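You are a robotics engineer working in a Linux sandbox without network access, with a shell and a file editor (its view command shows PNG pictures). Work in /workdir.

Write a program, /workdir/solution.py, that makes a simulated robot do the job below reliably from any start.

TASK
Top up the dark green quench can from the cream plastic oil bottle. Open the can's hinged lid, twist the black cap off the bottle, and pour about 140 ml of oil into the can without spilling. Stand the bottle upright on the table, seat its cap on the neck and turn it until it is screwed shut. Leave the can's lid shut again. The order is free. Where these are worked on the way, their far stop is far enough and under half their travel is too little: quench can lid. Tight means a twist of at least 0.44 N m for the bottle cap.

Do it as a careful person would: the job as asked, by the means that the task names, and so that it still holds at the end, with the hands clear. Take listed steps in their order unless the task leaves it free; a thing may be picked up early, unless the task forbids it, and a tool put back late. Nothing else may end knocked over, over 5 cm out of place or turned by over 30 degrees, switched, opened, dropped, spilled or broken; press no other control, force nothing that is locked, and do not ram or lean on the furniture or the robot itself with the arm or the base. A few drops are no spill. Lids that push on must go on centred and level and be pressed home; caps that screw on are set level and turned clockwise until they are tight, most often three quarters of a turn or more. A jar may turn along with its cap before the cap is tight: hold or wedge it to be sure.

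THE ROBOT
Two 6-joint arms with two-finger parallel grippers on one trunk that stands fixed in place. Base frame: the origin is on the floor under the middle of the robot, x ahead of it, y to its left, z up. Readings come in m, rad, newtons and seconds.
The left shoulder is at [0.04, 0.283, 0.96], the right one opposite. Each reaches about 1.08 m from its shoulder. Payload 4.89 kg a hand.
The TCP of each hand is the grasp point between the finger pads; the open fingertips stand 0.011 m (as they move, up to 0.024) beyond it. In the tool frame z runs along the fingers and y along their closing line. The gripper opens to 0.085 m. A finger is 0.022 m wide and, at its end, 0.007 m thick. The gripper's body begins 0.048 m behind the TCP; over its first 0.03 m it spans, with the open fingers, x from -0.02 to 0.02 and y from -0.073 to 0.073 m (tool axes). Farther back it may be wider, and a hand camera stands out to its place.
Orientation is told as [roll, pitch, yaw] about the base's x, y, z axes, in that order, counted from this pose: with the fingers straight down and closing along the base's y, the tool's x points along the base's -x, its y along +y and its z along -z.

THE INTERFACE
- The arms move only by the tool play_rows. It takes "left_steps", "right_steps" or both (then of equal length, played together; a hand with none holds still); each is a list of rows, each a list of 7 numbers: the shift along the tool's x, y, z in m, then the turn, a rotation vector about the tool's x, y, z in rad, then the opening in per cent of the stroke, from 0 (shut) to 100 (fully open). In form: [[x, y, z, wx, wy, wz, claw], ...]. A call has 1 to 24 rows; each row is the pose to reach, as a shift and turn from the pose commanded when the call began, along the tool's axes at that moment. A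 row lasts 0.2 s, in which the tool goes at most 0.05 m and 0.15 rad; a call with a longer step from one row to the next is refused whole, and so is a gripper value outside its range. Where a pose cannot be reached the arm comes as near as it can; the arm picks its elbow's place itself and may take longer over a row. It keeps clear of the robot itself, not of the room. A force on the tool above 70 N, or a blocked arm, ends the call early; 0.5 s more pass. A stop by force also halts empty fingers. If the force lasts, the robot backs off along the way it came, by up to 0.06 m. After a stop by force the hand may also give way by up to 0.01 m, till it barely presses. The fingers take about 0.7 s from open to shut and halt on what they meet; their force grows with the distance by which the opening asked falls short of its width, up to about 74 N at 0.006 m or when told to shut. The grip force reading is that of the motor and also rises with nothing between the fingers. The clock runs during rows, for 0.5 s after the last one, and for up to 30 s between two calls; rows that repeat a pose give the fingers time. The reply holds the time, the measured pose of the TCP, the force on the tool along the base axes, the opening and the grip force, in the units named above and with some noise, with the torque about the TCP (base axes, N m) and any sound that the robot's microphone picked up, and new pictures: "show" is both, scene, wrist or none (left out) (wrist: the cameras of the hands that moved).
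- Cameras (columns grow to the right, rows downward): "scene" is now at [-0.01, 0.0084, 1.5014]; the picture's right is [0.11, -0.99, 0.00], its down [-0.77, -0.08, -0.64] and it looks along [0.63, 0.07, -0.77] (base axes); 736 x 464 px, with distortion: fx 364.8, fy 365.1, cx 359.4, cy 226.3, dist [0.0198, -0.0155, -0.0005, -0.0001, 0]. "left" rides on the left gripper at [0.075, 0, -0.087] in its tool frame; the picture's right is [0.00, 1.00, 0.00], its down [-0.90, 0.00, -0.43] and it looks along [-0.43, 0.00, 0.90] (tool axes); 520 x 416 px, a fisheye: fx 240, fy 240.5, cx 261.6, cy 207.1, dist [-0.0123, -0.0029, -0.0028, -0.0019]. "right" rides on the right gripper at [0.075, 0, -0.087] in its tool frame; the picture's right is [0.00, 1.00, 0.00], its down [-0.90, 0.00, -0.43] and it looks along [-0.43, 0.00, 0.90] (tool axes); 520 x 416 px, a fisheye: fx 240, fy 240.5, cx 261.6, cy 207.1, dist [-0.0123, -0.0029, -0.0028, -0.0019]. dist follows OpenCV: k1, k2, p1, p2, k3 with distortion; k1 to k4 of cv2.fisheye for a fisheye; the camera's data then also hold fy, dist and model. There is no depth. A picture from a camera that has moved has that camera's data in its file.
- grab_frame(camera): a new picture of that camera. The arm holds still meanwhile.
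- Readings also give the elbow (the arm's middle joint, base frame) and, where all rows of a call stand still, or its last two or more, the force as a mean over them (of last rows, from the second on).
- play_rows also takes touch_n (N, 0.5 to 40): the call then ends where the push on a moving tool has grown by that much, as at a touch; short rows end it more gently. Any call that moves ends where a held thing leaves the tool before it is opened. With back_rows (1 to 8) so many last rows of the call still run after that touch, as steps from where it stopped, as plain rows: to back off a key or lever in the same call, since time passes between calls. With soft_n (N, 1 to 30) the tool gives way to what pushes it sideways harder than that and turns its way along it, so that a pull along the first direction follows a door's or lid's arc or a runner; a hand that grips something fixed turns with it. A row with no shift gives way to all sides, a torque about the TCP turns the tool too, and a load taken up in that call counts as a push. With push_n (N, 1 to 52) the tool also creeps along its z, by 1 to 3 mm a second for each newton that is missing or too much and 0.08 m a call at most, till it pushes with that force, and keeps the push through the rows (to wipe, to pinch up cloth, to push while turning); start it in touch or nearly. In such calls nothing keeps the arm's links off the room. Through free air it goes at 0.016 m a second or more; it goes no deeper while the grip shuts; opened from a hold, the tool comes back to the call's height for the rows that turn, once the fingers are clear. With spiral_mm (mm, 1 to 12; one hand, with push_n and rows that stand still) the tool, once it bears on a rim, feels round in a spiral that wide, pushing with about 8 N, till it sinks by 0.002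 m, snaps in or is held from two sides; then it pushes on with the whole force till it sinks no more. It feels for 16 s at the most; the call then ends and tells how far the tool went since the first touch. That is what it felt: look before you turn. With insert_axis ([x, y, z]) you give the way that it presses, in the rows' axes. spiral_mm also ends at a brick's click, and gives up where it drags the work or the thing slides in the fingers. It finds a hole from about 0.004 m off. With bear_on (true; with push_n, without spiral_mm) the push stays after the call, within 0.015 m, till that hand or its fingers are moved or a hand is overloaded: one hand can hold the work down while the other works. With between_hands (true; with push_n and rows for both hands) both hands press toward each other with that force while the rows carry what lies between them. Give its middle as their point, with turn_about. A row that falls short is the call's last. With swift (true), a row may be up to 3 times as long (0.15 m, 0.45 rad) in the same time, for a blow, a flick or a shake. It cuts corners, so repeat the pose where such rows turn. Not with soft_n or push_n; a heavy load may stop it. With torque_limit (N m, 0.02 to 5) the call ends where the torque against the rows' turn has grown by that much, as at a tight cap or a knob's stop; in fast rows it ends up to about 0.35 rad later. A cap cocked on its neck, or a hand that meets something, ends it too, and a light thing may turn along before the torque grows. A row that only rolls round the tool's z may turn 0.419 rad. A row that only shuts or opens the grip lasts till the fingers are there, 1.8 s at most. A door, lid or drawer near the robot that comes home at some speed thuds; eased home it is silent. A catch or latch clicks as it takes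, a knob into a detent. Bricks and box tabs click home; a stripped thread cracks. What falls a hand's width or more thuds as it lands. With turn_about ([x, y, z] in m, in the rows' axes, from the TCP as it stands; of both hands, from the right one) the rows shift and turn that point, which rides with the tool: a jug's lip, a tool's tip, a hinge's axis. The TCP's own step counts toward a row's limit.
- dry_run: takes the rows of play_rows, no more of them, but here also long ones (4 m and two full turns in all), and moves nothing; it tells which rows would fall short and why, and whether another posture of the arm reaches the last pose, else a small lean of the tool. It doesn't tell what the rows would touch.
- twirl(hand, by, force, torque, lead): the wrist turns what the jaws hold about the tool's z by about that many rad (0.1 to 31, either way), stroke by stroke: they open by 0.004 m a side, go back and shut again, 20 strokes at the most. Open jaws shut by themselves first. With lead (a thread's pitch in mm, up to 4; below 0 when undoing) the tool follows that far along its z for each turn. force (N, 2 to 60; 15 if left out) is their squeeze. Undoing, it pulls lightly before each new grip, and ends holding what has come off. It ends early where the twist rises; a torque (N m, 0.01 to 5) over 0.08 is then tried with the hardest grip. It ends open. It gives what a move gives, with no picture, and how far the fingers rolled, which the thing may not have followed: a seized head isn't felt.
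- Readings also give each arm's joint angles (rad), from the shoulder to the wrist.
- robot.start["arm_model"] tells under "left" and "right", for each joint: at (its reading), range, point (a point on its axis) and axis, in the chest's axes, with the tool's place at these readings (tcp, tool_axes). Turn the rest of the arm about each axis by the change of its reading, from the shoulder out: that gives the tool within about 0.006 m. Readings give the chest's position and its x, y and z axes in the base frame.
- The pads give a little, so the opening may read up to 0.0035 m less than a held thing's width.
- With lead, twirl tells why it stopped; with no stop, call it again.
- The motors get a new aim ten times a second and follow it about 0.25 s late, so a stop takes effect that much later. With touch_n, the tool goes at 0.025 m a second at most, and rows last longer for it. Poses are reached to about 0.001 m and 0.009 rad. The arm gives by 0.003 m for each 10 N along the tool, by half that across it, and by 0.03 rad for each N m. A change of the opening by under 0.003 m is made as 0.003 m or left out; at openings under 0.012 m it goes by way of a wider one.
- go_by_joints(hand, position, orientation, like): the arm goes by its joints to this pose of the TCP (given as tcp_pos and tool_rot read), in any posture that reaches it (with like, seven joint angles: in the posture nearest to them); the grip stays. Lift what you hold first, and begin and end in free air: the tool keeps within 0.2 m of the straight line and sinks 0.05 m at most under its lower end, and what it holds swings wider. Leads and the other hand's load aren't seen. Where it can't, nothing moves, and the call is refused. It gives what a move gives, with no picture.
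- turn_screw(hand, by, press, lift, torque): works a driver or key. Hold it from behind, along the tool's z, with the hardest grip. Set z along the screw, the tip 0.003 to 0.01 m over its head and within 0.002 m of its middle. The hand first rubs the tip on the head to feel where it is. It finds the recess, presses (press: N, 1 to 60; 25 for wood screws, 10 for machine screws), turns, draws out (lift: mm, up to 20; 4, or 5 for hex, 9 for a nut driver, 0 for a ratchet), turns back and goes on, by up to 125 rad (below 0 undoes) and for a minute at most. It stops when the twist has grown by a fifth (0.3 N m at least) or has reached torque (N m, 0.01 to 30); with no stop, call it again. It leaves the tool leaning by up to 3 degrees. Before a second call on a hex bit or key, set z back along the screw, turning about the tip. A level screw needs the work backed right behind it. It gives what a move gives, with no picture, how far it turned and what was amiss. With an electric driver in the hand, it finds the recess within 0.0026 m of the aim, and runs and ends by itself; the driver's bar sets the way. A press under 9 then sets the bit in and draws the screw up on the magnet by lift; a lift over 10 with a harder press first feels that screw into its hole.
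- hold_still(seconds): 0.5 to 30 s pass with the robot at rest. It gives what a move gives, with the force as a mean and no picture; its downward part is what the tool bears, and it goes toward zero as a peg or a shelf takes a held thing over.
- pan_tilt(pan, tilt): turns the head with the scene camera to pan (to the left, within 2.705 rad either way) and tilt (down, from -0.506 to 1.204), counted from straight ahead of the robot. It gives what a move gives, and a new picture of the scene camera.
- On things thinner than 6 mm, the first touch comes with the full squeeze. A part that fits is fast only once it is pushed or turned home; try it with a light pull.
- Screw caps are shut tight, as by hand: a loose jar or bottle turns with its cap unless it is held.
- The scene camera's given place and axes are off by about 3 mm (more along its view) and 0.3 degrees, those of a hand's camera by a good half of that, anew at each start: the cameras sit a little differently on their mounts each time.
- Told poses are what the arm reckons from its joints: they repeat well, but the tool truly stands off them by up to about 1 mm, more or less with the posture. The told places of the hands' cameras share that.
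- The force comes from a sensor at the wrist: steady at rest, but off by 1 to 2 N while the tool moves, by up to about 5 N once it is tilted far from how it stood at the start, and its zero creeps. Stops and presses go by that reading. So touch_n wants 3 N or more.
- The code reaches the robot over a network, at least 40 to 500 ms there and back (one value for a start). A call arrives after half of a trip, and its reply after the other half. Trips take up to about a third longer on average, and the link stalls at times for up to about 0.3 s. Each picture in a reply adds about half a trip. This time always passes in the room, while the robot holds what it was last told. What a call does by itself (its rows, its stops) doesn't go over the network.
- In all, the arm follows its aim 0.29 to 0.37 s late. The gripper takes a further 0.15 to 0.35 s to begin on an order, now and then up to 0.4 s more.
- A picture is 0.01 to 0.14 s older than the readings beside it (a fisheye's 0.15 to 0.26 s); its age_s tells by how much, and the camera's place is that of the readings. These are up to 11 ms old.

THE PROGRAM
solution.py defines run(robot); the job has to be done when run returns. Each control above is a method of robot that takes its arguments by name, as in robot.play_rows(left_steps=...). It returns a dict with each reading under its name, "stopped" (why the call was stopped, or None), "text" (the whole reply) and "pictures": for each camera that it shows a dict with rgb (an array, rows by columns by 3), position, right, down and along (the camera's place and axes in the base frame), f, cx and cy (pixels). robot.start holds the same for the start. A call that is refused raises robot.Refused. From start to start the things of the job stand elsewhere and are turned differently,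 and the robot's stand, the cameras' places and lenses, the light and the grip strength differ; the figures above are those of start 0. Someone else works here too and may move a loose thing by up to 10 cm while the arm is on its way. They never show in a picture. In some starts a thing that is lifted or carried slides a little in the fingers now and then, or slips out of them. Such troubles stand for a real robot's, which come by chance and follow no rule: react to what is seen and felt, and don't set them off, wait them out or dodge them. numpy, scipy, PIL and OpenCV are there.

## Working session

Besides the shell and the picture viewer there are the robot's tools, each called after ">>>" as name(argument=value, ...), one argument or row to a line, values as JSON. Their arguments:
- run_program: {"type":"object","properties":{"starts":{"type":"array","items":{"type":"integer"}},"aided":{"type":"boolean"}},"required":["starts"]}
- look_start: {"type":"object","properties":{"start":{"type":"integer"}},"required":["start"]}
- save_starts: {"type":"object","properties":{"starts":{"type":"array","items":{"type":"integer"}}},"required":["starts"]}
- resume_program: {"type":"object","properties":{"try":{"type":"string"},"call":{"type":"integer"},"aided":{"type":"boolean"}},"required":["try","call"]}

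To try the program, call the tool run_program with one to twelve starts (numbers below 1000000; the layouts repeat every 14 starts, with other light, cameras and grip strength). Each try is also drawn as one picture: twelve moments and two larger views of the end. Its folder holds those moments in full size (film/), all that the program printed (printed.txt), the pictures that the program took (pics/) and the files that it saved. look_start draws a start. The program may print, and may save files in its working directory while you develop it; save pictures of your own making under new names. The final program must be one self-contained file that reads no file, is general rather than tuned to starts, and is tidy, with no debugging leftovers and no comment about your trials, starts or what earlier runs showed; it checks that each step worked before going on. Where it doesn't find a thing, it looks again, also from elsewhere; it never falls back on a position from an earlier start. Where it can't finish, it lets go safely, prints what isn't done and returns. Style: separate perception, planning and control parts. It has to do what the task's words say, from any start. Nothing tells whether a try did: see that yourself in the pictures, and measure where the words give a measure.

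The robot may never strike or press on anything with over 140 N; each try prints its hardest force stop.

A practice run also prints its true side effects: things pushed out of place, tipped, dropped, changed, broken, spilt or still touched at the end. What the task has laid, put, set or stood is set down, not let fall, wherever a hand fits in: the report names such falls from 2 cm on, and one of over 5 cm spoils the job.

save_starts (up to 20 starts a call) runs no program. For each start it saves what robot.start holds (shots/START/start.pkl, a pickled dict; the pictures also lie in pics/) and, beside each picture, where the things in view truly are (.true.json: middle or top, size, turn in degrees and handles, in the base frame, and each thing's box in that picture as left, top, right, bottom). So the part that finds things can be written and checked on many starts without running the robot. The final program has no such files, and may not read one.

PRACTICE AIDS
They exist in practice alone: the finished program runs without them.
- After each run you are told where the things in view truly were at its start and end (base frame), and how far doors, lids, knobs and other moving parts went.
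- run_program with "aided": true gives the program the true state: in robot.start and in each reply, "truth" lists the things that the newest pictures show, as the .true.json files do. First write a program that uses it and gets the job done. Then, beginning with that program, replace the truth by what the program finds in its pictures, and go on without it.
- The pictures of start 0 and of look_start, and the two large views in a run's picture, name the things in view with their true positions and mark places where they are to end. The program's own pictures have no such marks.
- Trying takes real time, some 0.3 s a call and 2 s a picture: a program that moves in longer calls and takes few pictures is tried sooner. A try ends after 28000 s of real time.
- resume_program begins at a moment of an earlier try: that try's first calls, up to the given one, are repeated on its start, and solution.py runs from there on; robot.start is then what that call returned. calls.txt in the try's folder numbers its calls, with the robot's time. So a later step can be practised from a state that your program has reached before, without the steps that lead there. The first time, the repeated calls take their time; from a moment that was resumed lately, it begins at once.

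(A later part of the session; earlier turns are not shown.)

>>> run_program(
  starts=[3,25,35,36,37,38,39,40,41,42,43,44],
  aided=true,
)

```text
start 3: the program ran to its end; ended at 468 s after 205 calls; force stops 0; side effects: none; picture: runs/025_start3/film.png
truly, at the start (base frame, m): quench can lid middle [0.805, -0.194, 0.976], turned to -0.0 degrees (shut 0.0, open 105.0); quenching oil bottle middle [0.709, 0.07, 0.889], turned 27.0 degrees; oil quench can middle [0.807, -0.194, 0.88], turned -87.0 degrees; welding table top [0.723, 0.06, 0.79], turned -90.0 degrees
truly, at the end (base frame, m): quench can lid middle [0.805, -0.195, 0.976], turned to -0.0 degrees (shut 0.0, open 105.0); quenching oil bottle middle [0.698, 0.073, 0.889], turned 15.0 degrees; oil quench can middle [0.807, -0.194, 0.88], turned -87.0 degrees; welding table top [0.723, 0.06, 0.79], turned -90.0 degrees
truly, parts that move: quench can lid turns from 0 (shut) to 105 (open) degrees: -0 at the start, -0 to 94.9 on the way, -0 at the end
#205 Poured about 136 ml. The job is done.

start 25: the program ran to its end; ended at 412 s after 206 calls; force stops 0; side effects: none; picture: runs/025_start25/film.png
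truly, at the start (base frame, m): quench can lid middle [0.835, -0.259, 0.976], turned to -0.0 degrees (shut 0.0, open 105.0); quenching oil bottle middle [0.724, 0.148, 0.889], turned 157.0 degrees; oil quench can middle [0.837, -0.259, 0.88], turned -94.0 degrees; welding table top [0.823, -0.04, 0.79], turned -90.0 degrees; bottle cap middle [0.724, 0.148, 0.983], turned 157.0 degrees
truly, at the end (base frame, m): quench can lid middle [0.835, -0.259, 0.976], turned to -0.0 degrees (shut 0.0, open 105.0); quenching oil bottle middle [0.722, 0.142, 0.889], turned 145.0 degrees; oil quench can middle [0.837, -0.259, 0.88], turned -94.0 degrees; welding table top [0.823, -0.04, 0.79], turned -90.0 degrees
truly, parts that move: quench can lid turns from 0 (shut) to 105 (open) degrees: -0 at the start, -0 to 94.6 on the way, -0 at the end
#206 Poured about 135 ml. The job is done.

start 35: the program ran to its end; ended at 521 s after 214 calls; force stops 0; side effects: none; picture: runs/025_start35/film.png
truly, at the start (base frame, m): quench can lid middle [0.829, -0.263, 0.976], turned to -0.0 degrees (shut 0.0, open 105.0); quenching oil bottle middle [0.701, 0.049, 0.889], turned -127.0 degrees; oil quench can middle [0.831, -0.262, 0.88], turned -70.0 degrees; welding table top [0.822, -0.24, 0.79], turned -90.0 degrees; bottle cap middle [0.701, 0.049, 0.983], turned -127.0 degrees
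truly, at the end (base frame, m): quench can lid middle [0.829, -0.263, 0.976], turned to -0.0 degrees (shut 0.0, open 105.0); quenching oil bottle middle [0.688, 0.05, 0.889], turned -126.0 degrees; oil quench can middle [0.831, -0.262, 0.88], turned -70.0 degrees; welding table top [0.822, -0.24, 0.79], turned -90.0 degrees
truly, parts that move: quench can lid turns from 0 (shut) to 105 (open) degrees: -0 at the start, -0 to 95.5 on the way, -0 at the end
#214 Poured about 140 ml. The job is done.

start 36: the program ran to its end; ended at 421 s after 204 calls; force stops 0; side effects: none; picture: runs/025_start36/film.png
truly, at the start (base frame, m): quench can lid middle [0.579, -0.275, 0.976], turned to -0.0 degrees (shut 0.0, open 105.0); quenching oil bottle middle [0.543, -0.001, 0.889], turned 134.0 degrees; oil quench can middle [0.579, -0.277, 0.88], turned 178.0 degrees; welding table top [0.723, -0.04, 0.79], turned -90.0 degrees; bottle cap middle [0.543, -0.001, 0.983], turned 134.0 degrees
truly, at the end (base frame, m): quench can lid middle [0.579, -0.275, 0.976], turned to -0.0 degrees (shut 0.0, open 105.0); quenching oil bottle middle [0.539, 0.001, 0.889], turned 125.0 degrees; oil quench can middle [0.579, -0.277, 0.88], turned 178.0 degrees; welding table top [0.723, -0.04, 0.79], turned -90.0 degrees; bottle cap middle [0.539, 0.001, 0.983], turned -169.0 degrees
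truly, parts that move: quench can lid turns from 0 (shut) to 105 (open) degrees: -0 at the start, -0 to 105 on the way, -0 at the end
#204 Poured about 152 ml. The job is done.

start 37: the program ran to its end; ended at 611 s after 285 calls; force stops 0; side effects: none; picture: runs/025_start37/film.png
truly, at the start (base frame, m): quench can lid middle [0.853, -0.069, 0.976], turned to -0.0 degrees (shut 0.0, open 105.0); quenching oil bottle middle [0.584, 0.104, 0.889], turned 169.0 degrees; oil quench can middle [0.852, -0.067, 0.88], turned 45.0 degrees; welding table top [0.772, -0.04, 0.79], turned -90.0 degrees; bottle cap middle [0.584, 0.104, 0.983], turned 169.0 degrees
truly, at the end (base frame, m): quench can lid middle [0.853, -0.069, 0.976], turned to -0.0 degrees (shut 0.0, open 105.0); quenching oil bottle middle [0.585, 0.104, 0.889], turned 166.0 degrees; oil quench can middle [0.852, -0.067, 0.88], turned 45.0 degrees; welding table top [0.772, -0.04, 0.79], turned -90.0 degrees
truly, parts that move: quench can lid turns from 0 (shut) to 105 (open) degrees: -0 at the start, -0 to 105 on the way, -0 at the end
#144 Trouble while trying to screw the cap shut: the left arm did not get there (stopped in row 12 (left hand): the held thing left the tool; the commanded pose is now the measured one).
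#146 The cap has slipped out of the fingers; looking for it.
#285 Poured about 141 ml. The job is done.

start 38: the program ran to its end; ended at 484 s after 251 calls; force stops 0; side effects: none; picture: runs/025_start38/film.png
truly, at the start (base frame, m): quench can lid middle [0.877, -0.239, 0.976], turned to -0.0 degrees (shut 0.0, open 105.0); quenching oil bottle middle [0.536, -0.051, 0.889], turned -10.0 degrees; oil quench can middle [0.875, -0.238, 0.88], turned 74.0 degrees; welding table top [0.723, 0.01, 0.79], turned -90.0 degrees; bottle cap middle [0.536, -0.051, 0.983], turned -10.0 degrees
truly, at the end (base frame, m): quench can lid middle [0.877, -0.239, 0.976], turned to -0.0 degrees (shut 0.0, open 105.0); quenching oil bottle middle [0.534, -0.049, 0.889], turned -5.0 degrees; oil quench can middle [0.875, -0.238, 0.88], turned 74.0 degrees; welding table top [0.723, 0.01, 0.79], turned -90.0 degrees
truly, parts that move: quench can lid turns from 0 (shut) to 105 (open) degrees: -0 at the start, -0 to 105 on the way, -0 at the end
#67 The bottle has slid in the fingers; gripping it anew.
#251 Poured about 134 ml. The job is done.

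start 39: the program ran to its end; ended at 484 s after 205 calls; force stops 0; side effects: none; picture: runs/025_start39/film.png
truly, at the start (base frame, m): quench can lid middle [0.835, -0.259, 0.976], turned to -0.0 degrees (shut 0.0, open 105.0); quenching oil bottle middle [0.724, 0.148, 0.889], turned 157.0 degrees; oil quench can middle [0.837, -0.259, 0.88], turned -94.0 degrees; welding table top [0.823, -0.04, 0.79], turned -90.0 degrees; bottle cap middle [0.724, 0.148, 0.983], turned 157.0 degrees
truly, at the end (base frame, m): quench can lid middle [0.835, -0.259, 0.976], turned to -0.0 degrees (shut 0.0, open 105.0); quenching oil bottle middle [0.724, 0.149, 0.889], turned 156.0 degrees; oil quench can middle [0.837, -0.259, 0.88], turned -94.0 degrees; welding table top [0.823, -0.04, 0.79], turned -90.0 degrees
truly, parts that move: quench can lid turns from 0 (shut) to 105 (open) degrees: -0 at the start, -0 to 95.3 on the way, -0 at the end
#205 Poured about 139 ml. The job is done.

start 40: the program ran to its end; ended at 465 s after 205 calls; force stops 0; side effects: none; picture: runs/025_start40/film.png
truly, at the start (base frame, m): quench can lid middle [0.748, -0.262, 0.976], turned to -0.0 degrees (shut 0.0, open 105.0); quenching oil bottle middle [0.625, 0.066, 0.889], turned 54.0 degrees; oil quench can middle [0.748, -0.26, 0.88], turned 4.0 degrees; welding table top [0.823, 0.01, 0.79], turned -90.0 degrees; bottle cap middle [0.625, 0.066, 0.983], turned 54.0 degrees
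truly, at the end (base frame, m): quench can lid middle [0.748, -0.262, 0.976], turned to -0.0 degrees (shut 0.0, open 105.0); quenching oil bottle middle [0.618, 0.068, 0.889], turned 45.0 degrees; oil quench can middle [0.748, -0.26, 0.88], turned 4.0 degrees; welding table top [0.823, 0.01, 0.79], turned -90.0 degrees; bottle cap middle [0.618, 0.068, 0.984], turned 107.0 degrees
truly, parts that move: quench can lid turns from 0 (shut) to 105 (open) degrees: -0 at the start, -0 to 105 on the way, -0 at the end
#205 Poured about 136 ml. The job is done.

start 41: the program ran to its end; ended at 434 s after 199 calls; force stops 0; side effects: none; picture: runs/025_start41/film.png
truly, at the start (base frame, m): quench can lid middle [0.571, -0.185, 0.976], turned to -0.0 degrees (shut 0.0, open 105.0); quenching oil bottle middle [0.583, 0.057, 0.889], turned 110.0 degrees; oil quench can middle [0.571, -0.187, 0.88], turned -170.0 degrees; welding table top [0.773, 0.01, 0.79], turned -90.0 degrees; bottle cap middle [0.583, 0.057, 0.983], turned 110.0 degrees
truly, at the end (base frame, m): quench can lid middle [0.569, -0.185, 0.976], turned to -0.0 degrees (shut 0.0, open 105.0); quenching oil bottle middle [0.573, 0.058, 0.889], turned 96.0 degrees; oil quench can middle [0.57, -0.187, 0.88], turned -170.0 degrees; welding table top [0.773, 0.01, 0.79], turned -90.0 degrees; bottle cap middle [0.573, 0.058, 0.984], turned 157.0 degrees
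truly, parts that move: quench can lid turns from 0 (shut) to 105 (open) degrees: -0 at the start, -0 to 105 on the way, -0 at the end
#199 Poured about 144 ml. The job is done.

start 42: the program ran to its end; ended at 479 s after 202 calls; force stops 0; side effects: none; picture: runs/025_start42/film.png
truly, at the start (base frame, m): quench can lid middle [0.589, -0.124, 0.976], turned to -0.0 degrees (shut 0.0, open 105.0); quenching oil bottle middle [0.659, 0.325, 0.889], turned -168.0 degrees; oil quench can middle [0.59, -0.126, 0.88], turned -156.0 degrees; welding table top [0.773, 0.01, 0.79], turned -90.0 degrees; bottle cap middle [0.659, 0.325, 0.983], turned -168.0 degrees
truly, at the end (base frame, m): quench can lid middle [0.589, -0.124, 0.976], turned to -0.0 degrees (shut 0.0, open 105.0); quenching oil bottle middle [0.658, 0.325, 0.889], turned -169.0 degrees; oil quench can middle [0.59, -0.126, 0.88], turned -156.0 degrees; welding table top [0.773, 0.01, 0.79], turned -90.0 degrees; bottle cap middle [0.658, 0.325, 0.984], turned -110.0 degrees
truly, parts that move: quench can lid turns from 0 (shut) to 105 (open) degrees: -0 at the start, -0 to 105 on the way, -0 at the end
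#202 Poured about 137 ml. The job is done.

start 43: the program ran to its end; ended at 437 s after 197 calls; force stops 0; side effects: none; picture: runs/025_start43/film.png
truly, at the start (base frame, m): quench can lid middle [0.792, -0.243, 0.976], turned to -0.0 degrees (shut 0.0, open 105.0); quenching oil bottle middle [0.67, 0.146, 0.889], turned -51.0 degrees; oil quench can middle [0.792, -0.245, 0.88], turned -170.0 degrees; welding table top [0.823, 0.01, 0.79], turned -90.0 degrees; bottle cap middle [0.67, 0.146, 0.983], turned -51.0 degrees
truly, at the end (base frame, m): quench can lid middle [0.792, -0.243, 0.976], turned to -0.0 degrees (shut 0.0, open 105.0); quenching oil bottle middle [0.663, 0.153, 0.889], turned -65.0 degrees; oil quench can middle [0.792, -0.245, 0.88], turned -170.0 degrees; welding table top [0.823, 0.01, 0.79], turned -90.0 degrees
truly, parts that move: quench can lid turns from 0 (shut) to 105 (open) degrees: -0 at the start, -0 to 105 on the way, -0 at the end
#197 Poured about 132 ml. The job is done.

start 44: the program ran to its end; ended at 503 s after 229 calls; force stops 0; side effects: none; picture: runs/025_start44/film.png
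truly, at the start (base frame, m): quench can lid middle [0.806, -0.16, 0.976], turned to -0.0 degrees (shut 0.0, open 105.0); quenching oil bottle middle [0.786, 0.111, 0.889], turned 83.0 degrees; oil quench can middle [0.804, -0.159, 0.88], turned 69.0 degrees; welding table top [0.822, -0.083, 0.79], turned -45.0 degrees
truly, at the end (base frame, m): quench can lid middle [0.806, -0.16, 0.976], turned to -0.0 degrees (shut 0.0, open 105.0); quenching oil bottle middle [0.723, 0.067, 0.889], turned 114.0 degrees; oil quench can middle [0.804, -0.159, 0.88], turned 69.0 degrees; welding table top [0.822, -0.083, 0.79], turned -45.0 degrees
truly, parts that move: quench can lid turns from 0 (shut) to 105 (open) degrees: -0 at the start, -0 to 105 on the way, -0 at the end
#229 Poured about 133 ml. The job is done.
```

```bash
cd /workdir; ls; cat mk.sh; wc -l src/*; cat src/a_head.py src/b_see.py
```

```text
dev
mk.sh
pics
runs
shots
solution.py
src
src_bak1
src_bak2
start0
#!/bin/bash
cd /workdir; cat src/a_head.py src/b_see.py src/b_see2.py src/c_plan.py src/d_control.py src/e_job.py > solution.py
[ "$1" = spy ] && cat dev/spy.py >> solution.py
python -c "import ast;ast.parse(open('solution.py').read())"; python -m pyflakes solution.py 2>/dev/null | head; wc -l solution.py
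  197 src/a_head.py
  202 src/b_see.py
  296 src/b_see2.py
  464 src/c_plan.py
  192 src/d_control.py
  601 src/e_job.py
 1952 total
"""Top up the quench can with about 140 ml of oil from the bottle, and shut both again.

Parts: geometry, perception (pictures -> places, oil level), planning (kinematics, clearance,
paths), control (checked arm moves) and the job itself.
"""
import warnings
from contextlib import suppress
from copy import copy
from dataclasses import dataclass, field, replace
from functools import partial
from itertools import dropwhile

import cv2
import numpy as np
from numpy.lib.stride_tricks import sliding_window_view
from scipy.ndimage import gaussian_filter1d, map_coordinates
from scipy.optimize import least_squares
from scipy.spatial.distance import cdist
from scipy.spatial.transform import Rotation

# ======================================================================================
# The things of the job (m, rad, ml) and small geometry helpers
# ======================================================================================

TARGET_ML = 140.0
MOVED_BY = 0.115                               # the farthest that a thing may be from where it was seen

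TABLE_Z = 0.79
TABLE_HALF = np.array([0.2675, 0.37])          # half depth (towards the wall), half width

CAN_RADIUS, CAN_BORE, RIM_Z = 0.0518, 0.0493, TABLE_Z + 0.18
LID_RADIUS, LID_Z, LID_STOP = 0.0544, RIM_Z + 0.0016, np.radians(105)
LID_HALF, LID_FALLS_BACK = 0.0016, np.radians(100.5)       # from this angle on it falls to its stop
HINGE_OUT, HINGE_Z = 0.059, RIM_Z + 0.004      # hinge axis: from the can's axis, height
PIN_RADIUS, PIN_HALF = 0.004, 0.0142
KNOB_OUT, KNOB_Z, KNOB_RADIUS = 0.030, RIM_Z + 0.030, 0.011
ML_PER_M = 1e6 * np.pi * CAN_BORE ** 2         # of oil level in the can

BOTTLE_RADIUS, BOTTLE_HEIGHT, MOUTH_RADIUS, MOUTH_BORE = 0.0352, 0.198, 0.0149, 0.0128
BOTTLE_OUTLINE = np.array([[0.0, 0.033], [0.006, BOTTLE_RADIUS], [0.13, BOTTLE_RADIUS], [0.144, 0.0297],
                           [0.17, 0.0166], [0.176, MOUTH_RADIUS]])      # height, radius
RING_BOTTOM, RING_TOP, RING_RADIUS = 0.1802, 0.1823, 0.0175              # the dark ring on the neck
CAP_BOTTOM, CAP_TOP, CAP_RADIUS = 0.1855, 0.201, 0.0178                  # when it is screwed shut
CAP_HEIGHT = CAP_TOP - CAP_BOTTOM
GRIP_HEIGHT = 0.10                             # of the holding hand on the bottle

UP = np.array([0.0, 0.0, 1.0])
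TOOL_DOWN = np.diag([-1.0, 1.0, -1.0])
CAMERA_AT, CAMERA_TILT = np.array([0.075, 0.0, -0.087]), 0.445
FULL_OPENING = 0.085


class Trouble(Exception):
    """A step did not work."""


def unit(v):
    v = np.asarray(v, float)
    return v / (np.linalg.norm(v, axis=-1, keepdims=True) + 1e-15)


def norm(v):
    return float(np.linalg.norm(v))


def wrap(angle):
    return (angle + np.pi) % (2 * np.pi) - np.pi


def heading(angle):
    """Level unit vector(s) at an angle from the base's x."""
    return np.stack([np.cos(angle), np.sin(angle), np.zeros_like(angle, float)], -1)


def bearing(v):
    return float(np.arctan2(v[1], v[0]))


def at_height(xy, z):
    return np.insert(np.asarray(xy, float)[..., :2], 2, z, -1)


def turn(vector):
    """Rotation matrix of a rotation vector."""
    return cv2.Rodrigues(np.asarray(vector, float))[0]


def turn_of(matrix):
    return Rotation.from_matrix(matrix).as_rotvec()


def spin(axis, angle):
    """Rotation matrices about x, y or z (0, 1 or 2)."""
    i, j = (axis + 1) % 3, (axis + 2) % 3
    matrix = np.zeros(np.shape(angle) + (3, 3))
    matrix[..., axis, axis] = 1.0
    matrix[..., i, i] = matrix[..., j, j] = np.cos(angle)
    matrix[..., j, i], matrix[..., i, j] = np.sin(angle), -np.sin(angle)
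    return matrix


def frame(z, x_hint):
    """Axes (as columns) with this z, and x as near to the hint as can be."""
    z, x = np.broadcast_arrays(unit(z), np.asarray(x_hint, float))
    x = unit(x - z * np.sum(x * z, -1, keepdims=True))
    return np.stack([x, np.cross(z, x), z], -1)


def pose_at(point, axes):
    """Poses as 4 x 4 matrices."""
    pose = np.zeros(np.broadcast_shapes(np.shape(point)[:-1], np.shape(axes)[:-2]) + (4, 4))
    pose[..., :3, :3], pose[..., :3, 3], pose[..., 3, 3] = axes, point, 1.0
    return pose


def place(pose, local):
    """A point given in the pose's axes, in the base frame."""
    return pose[..., :3, 3] + (pose[..., :3, :3] @ np.asarray(local, float)[..., None])[..., 0]


def shifted(pose, by):
    return pose_at(pose[..., :3, 3] + by, pose[..., :3, :3])


def backed(pose, distance):
    """The pose drawn back along the fingers."""
    return shifted(pose, -distance * pose[..., :3, 2])


def combinations(*choices):
    """One flat array for each list of choices, together holding every combination."""
    return [a.ravel() for a in np.meshgrid(*choices, indexing="ij")]


def from_rpy(rpy):
    return Rotation.from_euler("xyz", rpy).as_matrix() @ TOOL_DOWN


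def to_rpy(matrix):
    with warnings.catch_warnings():
        warnings.simplefilter("ignore")
        return Rotation.from_matrix(matrix @ TOOL_DOWN).as_euler("xyz")


def bottle_radius(height):
    return np.interp(height, *BOTTLE_OUTLINE.T)


class Table:
    def __init__(self, centre, to_wall):
        self.centre = np.asarray(centre, float)
        self.axes = np.array([heading(to_wall)[:2], heading(to_wall + np.pi / 2)[:2]])

    def local(self, points):
        return (np.asarray(points)[..., :2] - self.centre) @ self.axes.T

    def margin(self, points):
        """How far inside the table's edge these points lie."""
        return (TABLE_HALF - np.abs(self.local(points))).min(-1)

    def grid(self, step, margin):
        a, b = (np.arange(-h + margin, h - margin + 1e-9, step) for h in TABLE_HALF)
        return self.centre + np.stack(np.meshgrid(a, b), -1).reshape(-1, 2) @ self.axes


class Can:
    """The can's axis, the bearing of its hinge from that axis, and the lid's angle."""

    def __init__(self, xy, hinge=0.0, angle=0.0):
        self.xy, self.hinge, self.angle = np.asarray(xy, float), hinge, angle

    def opened(self, angle):
        return Can(self.xy, self.hinge, angle)

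    @property
    def pivot(self):
        return at_height(self.xy, HINGE_Z) + HINGE_OUT * heading(self.hinge)

    @property
    def lid_axes(self):
        """Columns: from the knob towards the hinge, the hinge's axis, the lid's upper normal."""
        shut = frame(UP, heading(self.hinge))
        return turn(shut[:, 1] * self.angle) @ shut

    def on_lid(self, out, z):
        """The point of the lid that is `out` from the can's axis at height z when it is shut."""
        return self.pivot + self.lid_axes @ np.array([-HINGE_OUT - out, 0.0, z - HINGE_Z])

    @property
    def knob(self):
        return self.on_lid(KNOB_OUT, KNOB_Z)

    @property
    def lid_centre(self):
        return self.on_lid(0.0, LID_Z)


# ======================================================================================
# Perception
# ======================================================================================

class View:
    """A picture with its camera. Colours are logarithms, so a cast or gain is only an offset."""

    def __init__(self, picture):
        self.rgb = np.asarray(picture["rgb"])
        self.eye = np.asarray(picture["position"], float)
        u, _, v = np.linalg.svd(np.column_stack([picture[k] for k in ("right", "down", "along")]))
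        self.axes = u @ v
        self.focal = np.array([picture["f"], picture.get("fy", picture["f"])], float)
        self.middle = np.array([picture["cx"], picture["cy"]], float)
        self.dist = np.append(np.asarray(picture.get("dist", []), float), np.zeros(5))
        self.fisheye = picture.get("model") == "fisheye"
        self.log = np.log(cv2.GaussianBlur(self.rgb.astype(np.float32), (0, 0), 0.7) + 10.0)

    def seen_from(self, eye):
        view = copy(self)
        view.eye = eye
        return view

    def pixels(self, points):
        """Where points show, and whether they are inside the picture."""
        c = (np.asarray(points, float) - self.eye) @ self.axes
        k, radial = self.dist, np.hypot(c[..., 0], c[..., 1]) + 1e-12
        off_axis = np.arctan2(radial, c[..., 2])
        if self.fisheye:
            t2 = off_axis ** 2
            bent = off_axis * (1 + t2 * (k[0] + t2 * (k[1] + t2 * (k[2] + t2 * k[3]))))
            flat = c[..., :2] * (bent / radial)[..., None]
        else:
            x, y = (c[..., i] / np.maximum(c[..., 2], 1e-6) for i in (0, 1))
            r2 = x * x + y * y
            gain = 1 + r2 * (k[0] + r2 * (k[1] + r2 * k[4]))
            flat = np.stack([x * gain + 2 * k[2] * x * y + k[3] * (r2 + 2 * x * x),
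                             y * gain + 2 * k[3] * x * y + k[2] * (r2 + 2 * y * y)], -1)
        uv = flat * self.focal + self.middle
        size = np.array(self.rgb.shape[1::-1])
        return uv, (off_axis < 1.05) & np.all((uv > 1) & (uv < size - 2), -1)

    def sample(self, uv):
        """Log colours at pixels."""
        where = [uv[..., 1].ravel(), uv[..., 0].ravel()]
        return np.stack([map_coordinates(self.log[..., i], where, order=1, mode="nearest")
                         for i in range(3)], -1).reshape(*uv.shape[:-1], 3)

    def colours(self, points):
        """Log colours at points in space; NaN outside the picture."""
        uv, inside = self.pixels(points)
        return np.where(inside[..., None], self.sample(uv), np.nan)

    def trace(self, line):
        """Pixels of a line in space, its normals in the picture, and which of its points show."""
        uv, inside = self.pixels(line)
        return uv, unit(np.gradient(uv, axis=-2)[..., ::-1] * [1, -1] + 1e-9), inside

    def across(self, points, axis=UP):
        """Unit vectors at the points, square to both the line of sight and the axis."""
        return unit(np.cross(np.asarray(points) - self.eye, axis))


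def brightness(c):
    return c.mean(-1)


def redness(c):
    return c[..., 0] - c[..., 2]


def greenness(c):
    return c[..., 1] - c[..., 0]


def share(values, scale):
    """Mean over the last axis of values/scale, each counted within -1..1 and unseen ones as 0."""
    return np.nan_to_num(np.clip(values / scale, -1, 1)).mean(-1)


def best_place(score, places, step):
    """The best of these places, sharpened on a finer grid, and its score."""
    best = places[np.argmax(score(places))]
    ticks = np.linspace(-step, step, 9)
    near = best + np.stack(np.meshgrid(ticks, ticks), -1).reshape(-1, 2)
    values = score(near)
    return near[np.argmax(values)], float(values.max())


def find_table(view):
    """The brown rectangle whose edge stands out best from the wall and floor round it."""
    ticks = np.linspace(-0.92, 0.92, 12)
    outward = np.repeat([[1.0, 0.0], [-1.0, 0.0], [0.0, 1.0], [0.0, -1.0]], len(ticks), 0)
    edge = (outward + np.tile(ticks, 4)[:, None] * outward[:, ::-1]) * TABLE_HALF

    def score(centres, angle, gap):
        axes = Table((0, 0), angle).axes
        inner, outer = (view.colours(at_height(centres[:, None] + (edge + s * gap * outward) @ axes, TABLE_Z))
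                        for s in (-1, 1))
        return share(redness(inner - outer) - greenness(inner - outer), 0.15)

    def search(xs, ys, angles, gap):
        centres = np.stack(np.meshgrid(xs, ys), -1).reshape(-1, 2)
        values = np.array([score(centres, angle, gap) for angle in angles])
        i, j = np.unravel_index(np.argmax(values), values.shape)
        return centres[j], angles[i], values[i, j]

    centre, angle, value = search(np.arange(0.55, 1.05, 0.025), np.arange(-0.45, 0.46, 0.025),
                                  np.radians(np.arange(-75, 76, 7.5)), 0.03)
    for reach, sweep, gap in ((0.03, 0.1, 0.014), (0.008, 0.025, 0.007)):
        ticks9 = np.linspace(-1, 1, 9)
        centre, angle, value = search(centre[0] + reach * ticks9, centre[1] + reach * ticks9,
                                      angle + sweep * ticks9, gap)
    return Table(centre, angle) if value > 0.3 else None


def table_colour(view, table):
    return np.nanmedian(view.colours(np.insert(table.grid(0.03, 0.02), 2, TABLE_Z, -1)), 0)


def upright_samples(view, places, heights, offsets):
    """Colours on the cross-sections of things that stand at the places: [place, sample, rgb]."""
    feet = np.insert(places, 2, TABLE_Z, -1)
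    side = view.across(feet)
    return view.colours(feet[:, None] + np.outer(heights, UP) + side[:, None] * np.asarray(offsets)[:, None])


def spot_bottle(view, table):
    """Rough place of the standing bottle: a bright outline with a dark top."""
    ground = brightness(table_colour(view, table))
    heights = np.tile(np.linspace(0.01, 0.16, 8), 2)
    sides = np.repeat([-1.0, 1.0], 8)

    def score(places):
        def level(h, offsets):
            return brightness(upright_samples(view, places, h, offsets))
        inner = level(heights, sides * (bottle_radius(heights) - 0.006))
        outer = level(heights, sides * (bottle_radius(heights) + 0.006))
        neck = level(np.full(3, 0.158), np.array([-0.008, 0, 0.008]))
        cap = level(np.full(3, 0.199), np.array([-0.008, 0, 0.008]))
        return (share(inner - ground, 1.0) + share(inner - outer, 1.0) + 0.5 * share(neck - cap, 1.2)) / 2.5

    xy, value = best_place(score, table.grid(0.008, 0.0), 0.008)
    return xy if value > 0.5 else None


def spot_can(view, table):
    """Rough place of the can: a green outline, darker than the table."""
    ground = table_colour(view, table)
    heights = np.tile(np.linspace(0.03, 0.18, 7), 2)
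    sides = np.repeat([-1.0, 1.0], 7)

    def green(c):
        return greenness(c) + 0.5 * (c[..., 1] - c[..., 2]) - 0.15 * brightness(c)

    def score(places):
        inner, outer = (upright_samples(view, places, heights, sides * (CAN_RADIUS + d)) for d in (-0.01, 0.012))
        feet = np.insert(places, 2, TABLE_Z, -1)[:, None]
        away = heading(np.arctan2(*(feet - view.eye)[..., 1::-1].transpose(2, 0, 1)) + np.linspace(-1, 1, 7))
        top, past = (view.colours(feet + (LID_Z - TABLE_Z) * UP + (LID_RADIUS + d) * away) for d in (-0.012, 0.014))
        foot, before = (view.colours(feet - r * away) for r in (0.048, 0.09))
        ends = share(green(top - past), 0.2) + share(green(foot - before), 0.3)
        return (share(green(inner - ground), 0.3) + share(green(inner - outer), 0.25) + 0.5 * ends) / 3

    xy, value = best_place(score, table.grid(0.008, 0.02), 0.008)
    return xy if value > 0.45 else None


def darker_and_greyer(inner, outer):
    return share(redness(outer - inner) + 0.3 * brightness(outer - inner), 0.25)


def spot_cap(view, table, ruled_out):
    """Rough place of the loose cap, outside the circles ruled out: a small dark spot on the bare table."""
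    ground, ring = table_colour(view, table), heading(np.radians(np.arange(0, 360, 30)))

    def score(places):
        inner, outer = (view.colours(at_height(places, TABLE_Z + 0.012)[:, None] + r * ring) for r in (0.005, 0.034))
        bare = share(0.6 - np.abs(brightness(outer - ground)) - 2 * np.abs(redness(outer - ground)), 0.2)
        barred = sum(np.linalg.norm(places - xy, axis=-1) < radius for xy, radius in ruled_out)
        return (2 * darker_and_greyer(inner, outer) + bare) / 3 - barred

    xy, value = best_place(score, table.grid(0.005, 0.015), 0.005)
    return xy if value > 0.7 else None


def spot_tins(view, table):
    """Places of low, strongly yellow things on the table."""
    places = table.grid(0.005, 0.015)
    c = view.colours(np.insert(places, 2, TABLE_Z + 0.022, -1)) - table_colour(view, table)
    hits = places[np.nan_to_num(c[:, :2].mean(-1) - c[:, 2]) > 0.33]
    found = []
    while len(hits) >= 12:
        crowd = np.linalg.norm(hits[:, None] - hits, axis=-1) < 0.05
        group = crowd[np.argmax(crowd.sum(1))]
        if group.sum() < 12:
            break
        found.append(hits[group].mean(0))
        hits = hits[~group]
    return found
```

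```bash
cd /workdir; cat src/b_see2.py
```

```text
TONES = np.array([[0.2, 0.2, 0.2], [-1.5, 3.0, -1.5], [1.5, 0.0, -1.5]]).T    # edges in light and in hue


def contrast(view, lines, gap):
    """How much of the lines runs between unlike colours `gap` pixels to either side, from 0 to 1."""
    parts = []
    for line in lines:
        uv, normal, inside = view.trace(line)
        step = (view.sample(uv + gap * normal) - view.sample(uv - gap * normal)) @ TONES
        parts.append(np.where(inside, np.tanh(np.linalg.norm(step, axis=-1) / 0.4), 0.3))
    return np.concatenate(parts, -1).mean(-1)


def nearest_edges(view, line, reach):
    """For each point of the line: the pixel of the clearest edge within reach, its normal, its weight."""
    uv, normal, inside = view.trace(line)
    offsets = np.arange(-reach - 2, reach + 2.01, 0.25)
    tones = view.sample(uv[:, None] + offsets[:, None] * normal[:, None]) @ TONES
    slope = gaussian_filter1d(gaussian_filter1d(tones, 0.8, axis=0), 2.0, axis=1, order=1, mode="nearest")
    strength = 4 * np.linalg.norm(slope, axis=-1)
    peak = (strength >= np.roll(strength, 1, 1)) & (strength >= np.roll(strength, -1, 1)) & (np.abs(offsets) <= reach)
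    strength = np.tanh(strength * peak / 0.15)
    best = np.argmax(strength * np.exp(-0.5 * (offsets / reach) ** 2), 1)
    return uv + offsets[best, None] * normal, normal, inside * np.minimum(2 * strength[np.arange(len(uv)), best], 1)


def fit_outline(view, outline, guess, leeway, reaches=(6, 3, 2)):
    """The values, within about `leeway` of the guess, that lay outline(values) on the picture's edges.

    An outline is a list of lines in space. Also returns the share of it that has an edge within a pixel.
    """
    def misses(steps):
        return np.sum((view.pixels(np.concatenate(outline(guess + steps * leeway)))[0] - edges) * normals, -1)

    guess, leeway, steps = np.asarray(guess, float), np.asarray(leeway, float), np.zeros(len(guess))
    for reach in reaches:
        found = [nearest_edges(view, line, reach) for line in outline(guess + steps * leeway)]
        edges, normals, weights = (np.concatenate(part) for part in zip(*found))
        steps = least_squares(lambda steps: np.append(weights * misses(steps), steps / 2), steps,
                              loss="cauchy", f_scale=reach / 4, max_nfev=12).x
    return guess + steps * leeway, np.sum((np.abs(misses(steps)) < 1) & (weights > 0.5)) / max(np.sum(weights > 0), 20)


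def arc(centre, axes, radius, count, half_span=np.pi):
    """Points of a circle in the plane of the first two axes, to either side of the first."""
    return centre + radius * heading(np.linspace(-half_span, half_span, count)) @ axes.T


def square_grid(reach, step):
    ticks = np.arange(-reach, reach + 1e-9, step)
    return np.stack(np.meshgrid(ticks, ticks), -1).reshape(-1, 2)


def slide_over(view, lines, reach, bonus):
    """The level shift within reach that lays the lines on edges best; `bonus` adds to each shift's score."""
    def score(shifts):
        shifts = at_height(shifts, 0.0)[:, None]
        return contrast(view, [line[::2] + shifts for line in lines], 3.0) + bonus(shifts)

    return best_place(score, square_grid(reach, 0.003), 0.003)[0]


def can_outline(can, eye):
    """The lid's edge, the hinge's pin, and the knob or the rim, whichever shows."""
    axes = can.lid_axes
    beside = PIN_RADIUS * unit(np.cross(can.pivot - eye, axes[:, 1]))
    pin = can.pivot + np.outer(np.linspace(-0.8, 0.8, 8), PIN_HALF * axes[:, 1])
    ends = [can.pivot + s * PIN_HALF * axes[:, 1] + np.outer(np.linspace(-0.5, 0.5, 4), beside) for s in (-1, 1)]
    edge = arc(can.lid_centre, axes * [-1, 1, 1], LID_RADIUS, 80, 2.8)
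    facing = np.sum((edge - can.lid_centre) * (edge - eye), -1) * ((eye - edge) @ axes[:, 2])
    lines = [edge + np.outer(np.sign(facing), LID_HALF * axes[:, 2]), pin + beside, pin - beside] + ends
    if can.angle > 0.5:
        return lines + [rim_outline(can)]
    return lines + [arc(can.knob, frame(eye - can.knob, axes[:, 0]), KNOB_RADIUS, 32)]


def rim_outline(can):
    return arc(at_height(can.xy, RIM_Z), frame(UP, -heading(can.hinge)), CAN_RADIUS, 80, 2.8)


def segment(a, b, count):
    """Points along a straight edge, short of its corners."""
    return np.add(a, np.outer(np.linspace(0.15, 0.85, count), np.subtract(b, a)))


def finger_outline(hand):
    """The light strip on each of the fully open fingers, and the far edges of its pad."""
    lines, tip, root = [], 0.0088, -0.0259
    for side in (-1, 1):
        inner, outer, pad = side * np.array([0.0441, 0.0497, 0.0416])
        a, b, c, d = ((0.0109, y, z) for y, z in ((inner, root), (inner, tip), (outer, tip), (outer, root)))
        e, f, g = (0.0109, pad, tip), (-0.0084, pad, tip), (-0.0084, pad, root)
        lines += [place(hand, segment(*edge)) for edge in
                  ((a, b, 12), (d, c, 12), (b, c, 4), (a, d, 4), (e, f, 6), (f, g, 10))]
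    return lines


def see_mount(view, hand):
    """Where a hand's camera truly sits in the tool's axes, judged by the open fingers; None if unclear."""
    lines = finger_outline(hand)
    inner, outer = (np.concatenate(lines[k::6]) for k in (0, 1))
    ticks = np.arange(-7, 8) / 1000
    shifts = (np.column_stack(combinations(ticks, ticks, 2 * ticks)) @ view.axes.T)[:, None]
    strip, pad = (brightness(view.colours(outer + k * (inner - outer) + shifts)) for k in (0.5, 1.5))
    rough = shifts[np.argmax(share(strip - pad, 0.5) + 2 * contrast(view, [line + shifts for line in lines], 1.5)), 0]
    shift, support = fit_outline(view, lambda by: [line + by for line in lines], rough, np.full(3, 0.003), (3, 2, 2))
    return place(np.linalg.inv(hand), view.eye - shift) if support > 0.8 else None


def fit_can(view, can):
    """The can near this guess, and the support for it. A shut lid is taken to stay shut."""
    values, support = fit_outline(view, lambda v: can_outline(Can(v[:2], v[2], v[3]), view.eye),
                                  [*can.xy, can.hinge, can.angle], [0.005, 0.005, 0.1, 0.1 * (can.angle > 0)])
    return Can(values[:2], wrap(values[2]), values[3]), support


def off_table(table, points):
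    return table.margin(points)[:, 0] < 0.03


def fit_shut_can(view, table, near):
    """The best fit of the can with its lid shut, seen from above, as far from a place as it may have been moved."""
    edge, inner = (arc(at_height(near, LID_Z), np.eye(3), r, n) for r, n in ((LID_RADIUS, 64), (0.044, 12)))
    xy = near + slide_over(view, [edge], MOVED_BY, lambda by: 0.3 * share(greenness(view.colours(inner + by)), 0.15)
                           - off_table(table, near + by[..., :2]))
    cans = [Can(xy, hinge) for hinge in np.radians(np.arange(0, 360, 2))]
    return fit_can(view, max(cans, key=lambda can: contrast(view, can_outline(can, view.eye)[1:], 2.0)))


def fit_open_can(view, table, can, reach):
    """The best fit of the can with its lid open, within reach of where it was."""
    lines = can_outline(can.opened(can.angle or LID_STOP), view.eye)
    xy = can.xy + slide_over(view, [lines[0], lines[-1]], reach, lambda by: -1.0 * off_table(table, can.xy + by[..., :2]))
    cans = [Can(xy, can.hinge + by, angle) for by, angle in
            zip(*combinations(3 * reach * np.linspace(-1, 1, 15), np.radians(np.arange(75, 106, 2))))]
    return fit_can(view, max(cans, key=lambda can: contrast(view, can_outline(can, view.eye)[:1], 3.0)))


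def see_can(view, table, can):
    """The can near where it was, seen from above with its lid shut or open; None if it is not there."""
    found, support = fit_shut_can(view, table, can.xy)
    if support > 0.72:
        return found
    found, support = max((fit_open_can(view, table, can, reach) for reach in (0.0, MOVED_BY)), key=lambda fit: fit[1])
    return found if support > 0.52 else None


def can_is_there(view, table, can, least_support):
    """Whether a partial view from the side fits the open can at its place, and nowhere else clearly better."""
    found, support = max(fit_can(view, can), fit_open_can(view, table, can, MOVED_BY), key=lambda fit: fit[1])
    return support > least_support if norm(found.xy - can.xy) < 0.012 else support < 0.55 - least_support


def bottle_outline(pose, eye, capped, standing):
    """Flanks, neck ring and top of bottles at these poses (origin at the foot, z up the axis)."""
    local = place(np.linalg.inv(pose), eye)[..., None, :]
    towards, distance = np.arctan2(local[..., 1], local[..., 0]), np.hypot(local[..., 0], local[..., 1])

    def line(angles, radii, heights):
        return place(pose[..., None, :, :], np.reshape(radii, (-1, 1)) * heading(towards + angles)
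                     + np.outer(heights, UP))

    def flanks(heights, count, radius=None):
        radii = bottle_radius(heights) if radius is None else (radius, radius)
        slope = (radii[1] - radii[0]) / (heights[1] - heights[0])
        h, r = np.linspace(*heights, count), np.linspace(*radii, count)
        angles = np.arccos(np.clip((r - slope * (h - local[..., 2])) / distance, -1, 1))
        return [line(side * angles, r, h) for side in (-1, 1)]

    def hoop(height, radius, count=10, far=0.0):
        return line(np.linspace(-1.1, 1.1, count) + np.pi * far, radius, height)

    top, top_radius = (CAP_TOP, CAP_RADIUS) if capped else (BOTTLE_HEIGHT, MOUTH_RADIUS)
    lines = flanks((0.02, 0.128), 24) if standing else flanks((0.112, 0.13), 6)
    lines += flanks((0.144, 0.17), 12) + flanks((0.188, 0.196), 6, top_radius)
    lines += [hoop(top, top_radius, far=local[..., 2] > top), hoop(RING_BOTTOM, RING_RADIUS)]
    lines.append(hoop(CAP_BOTTOM, CAP_RADIUS) if capped else hoop(RING_TOP, RING_RADIUS))
    return lines + [hoop(0.004, BOTTLE_RADIUS - 0.001, 16)] * standing


def likeliest_bottle(view, poses, capped, standing):
    """Of these poses, the one whose outline lies on edges and is creamier inside than outside."""
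    lines = bottle_outline(poses, view.eye, capped, standing)
    left, right = (np.concatenate(lines[k:4:2], -2) for k in (0, 1))
    inward = 0.0015 * unit(right - left)
    step = np.concatenate([view.colours(left + inward) - view.colours(left - inward),
                           view.colours(right - inward) - view.colours(right + inward)], -2)
    return np.argmax(contrast(view, lines, 2.5) + 0.5 * share(brightness(step) + 2 * redness(step), 0.5))


def see_standing_bottle(view, near, reach, capped):
    """The place of the bottle that stands within reach of `near`, seen from the side; None if it is not there."""
    def upright(xy):
        return pose_at(at_height(xy, TABLE_Z), np.eye(3))

    for span, step in ((reach, 0.005), (0.01, 0.002)):
        places = near + square_grid(span, step)
        near = places[likeliest_bottle(view, upright(places), capped, True)]
    xy, support = fit_outline(view, lambda xy: bottle_outline(upright(xy), view.eye, capped, True), near, [0.005] * 2)
    return xy if support > 0.55 else None


def see_held_bottle(view, hand, capped):
    """The bottle's pose in the axes of the hand that is round it; None if it is not there."""
    def in_hand(values):
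        """From the neck ring's place, and the bottle's pitch and roll about it."""
        axes = spin(1, values[..., 3]) @ spin(2, values[..., 4]) @ frame([1, 0, 0], [0, 0, 1])
        return pose_at(values[..., :3] - RING_BOTTOM * axes[..., 2], axes)

    guess = np.array([RING_BOTTOM - GRIP_HEIGHT, 0.0, 0.0, 0.0, 0.0])
    rough = np.arange(-0.07, 0.013, 0.002), [-0.004, 0.0, 0.004], np.arange(-0.03, 0.031, 0.006), [0.0], [0.0]
    fine = np.arange(-2, 3) * 0.001, [-0.002, 0.0, 0.002], np.arange(-2, 3) * 0.003, np.arange(-7, 8) * 0.04, [0.0]
    for steps in (rough, fine):
        tries = guess + np.column_stack(combinations(*steps))
        guess = tries[likeliest_bottle(view, hand @ in_hand(tries), capped, False)]
    values, support = fit_outline(view, lambda v: bottle_outline(hand @ in_hand(v), view.eye, capped, False),
                                  guess, [0.003, 0.002, 0.004, 0.08, 0.01])
    return in_hand(values) if support > 0.55 else None


def see_bottle_top(view, near, capped):
    """The place of the cap, or of the open mouth, seen from straight above; None if it is not there."""
    height, radius = (CAP_TOP, CAP_RADIUS - 0.0003) if capped else (RING_BOTTOM, MOUTH_BORE)

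    def circle(xy, r):
        return arc(at_height(xy, TABLE_Z + height), np.eye(3), r, 48)

    def darker_inside(by, r=radius):
        outer, inner = (view.colours(circle(near, r + d) + by) for d in (0.0012, -0.003))
        return share(brightness(outer - inner), 0.5)

    guess = near + slide_over(view, [circle(near, radius)], 0.03, darker_inside)
    found, support = fit_outline(view, lambda v: [circle(v[:2], v[2])], [*guess, radius], [0.003, 0.003, 0.0005],
                                 (4, 2, 2))
    return found[:2] if support > 0.75 and darker_inside(at_height(found[:2] - near, 0.0), found[2]) > 0.6 else None


@dataclass
class LooseCap:
    xy: object
    top_up: bool
    axis: object = None         # its bearing, if the cap stands on its side like a wheel


def see_loose_cap(view, near):
    """The cap on the table, seen from straight above; None if it is not there."""
    def fit(shape):
        def score(places):
            centres = at_height(places, TABLE_Z + CAP_HEIGHT)[:, None]
            return darker_and_greyer(*(view.colours(centres + np.concatenate([k * shape for k in scales]))
                                       for scales in ((0.6, 0.9), (1.1, 1.4))))
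        return best_place(score, near + square_grid(0.03, 0.002), 0.002)

    ring = heading(np.radians(np.arange(0, 360, 12)))
    box = ring / np.abs(ring).max(1, keepdims=True) * [1.1 * CAP_HEIGHT / 2, CAP_RADIUS, 0.0]
    fits = [(*fit(box @ spin(2, axis).T), axis) for axis in np.radians(np.arange(0, 180, 6))]
    xy, value, axis = max(fits + [(*fit(CAP_RADIUS * ring), None)], key=lambda found: found[1])
    face = brightness(view.colours(at_height(xy, TABLE_Z + CAP_HEIGHT) + np.concatenate([0.005 * ring, 0.0125 * ring])))
    return LooseCap(xy, axis is None and face.std() < 0.09, axis) if value > 0.45 else None


def see_cap_gap(view, bottle):
    """How much bare neck shows between the ring and the cap, for a bottle at this pose seen from the side."""
    foot, axis, step = bottle[:3, 3], bottle[:3, 2], 0.0002
    heights = np.arange(RING_BOTTOM - 0.004, BOTTLE_HEIGHT, step)
    front = arc(foot, frame(axis, view.eye - foot), MOUTH_RADIUS, 11, 0.8)
    light = np.nan_to_num(brightness(view.colours(front + heights[:, None, None] * axis)))
    bright = light > (light.max(0) + light.min(0)) / 2
    edges_passed = np.cumsum(np.diff(bright, axis=0, prepend=True), 0)
    return step * float(np.median(np.sum(edges_passed == 2, 0)))


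def see_oil_depth(view, can):
    """How far below the rim the oil meets the can's far wall; None if that line is unclear."""
    centre, step, band = at_height(can.xy, RIM_Z), 0.00025, 10
    axes = frame(UP, centre - view.eye)

    def green_step(radius, depths, sign):
        """Where the green wall begins or ends, how clearly, and at which bearings that shows."""
        points = arc(centre, axes, radius, 90, 0.9) - depths[:, None, None] * UP
        crossing = points + (view.eye - points) * (RIM_Z - points[..., 2:]) / (view.eye[2] - points[..., 2:])
        hidden = (np.linalg.norm(crossing - centre, axis=-1) > CAN_BORE - 0.002) & (depths[:, None] > 0.008)
        green = np.where(hidden | ~bearings, np.nan, view.colours(points) @ [-0.5, 1.0, -0.5])
        bands = sliding_window_view(green, band, 0).mean(-1)
        rise = sign * (bands[band:] - bands[:-band])
        score = share(rise, 0.25)
        best = np.argmax(score)
        peak = np.maximum(score - 0.7 * score[best], 0) * (np.abs(np.arange(len(score)) - best) < band) + 1e-12
        return (np.average(depths[band:band + len(score)], weights=peak), score[best], np.isfinite(rise[best]))

    bearings = np.ones(90, bool)
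    oil, clearness, bearings = green_step(CAN_BORE, np.arange(0.001, 0.09, step), -1)
    rim, rim_clearness, _ = green_step(CAN_RADIUS, np.arange(-0.008, 0.008, step), 1)
    return oil - rim if min(clearness, 2 * rim_clearness) > 0.05 else None
```

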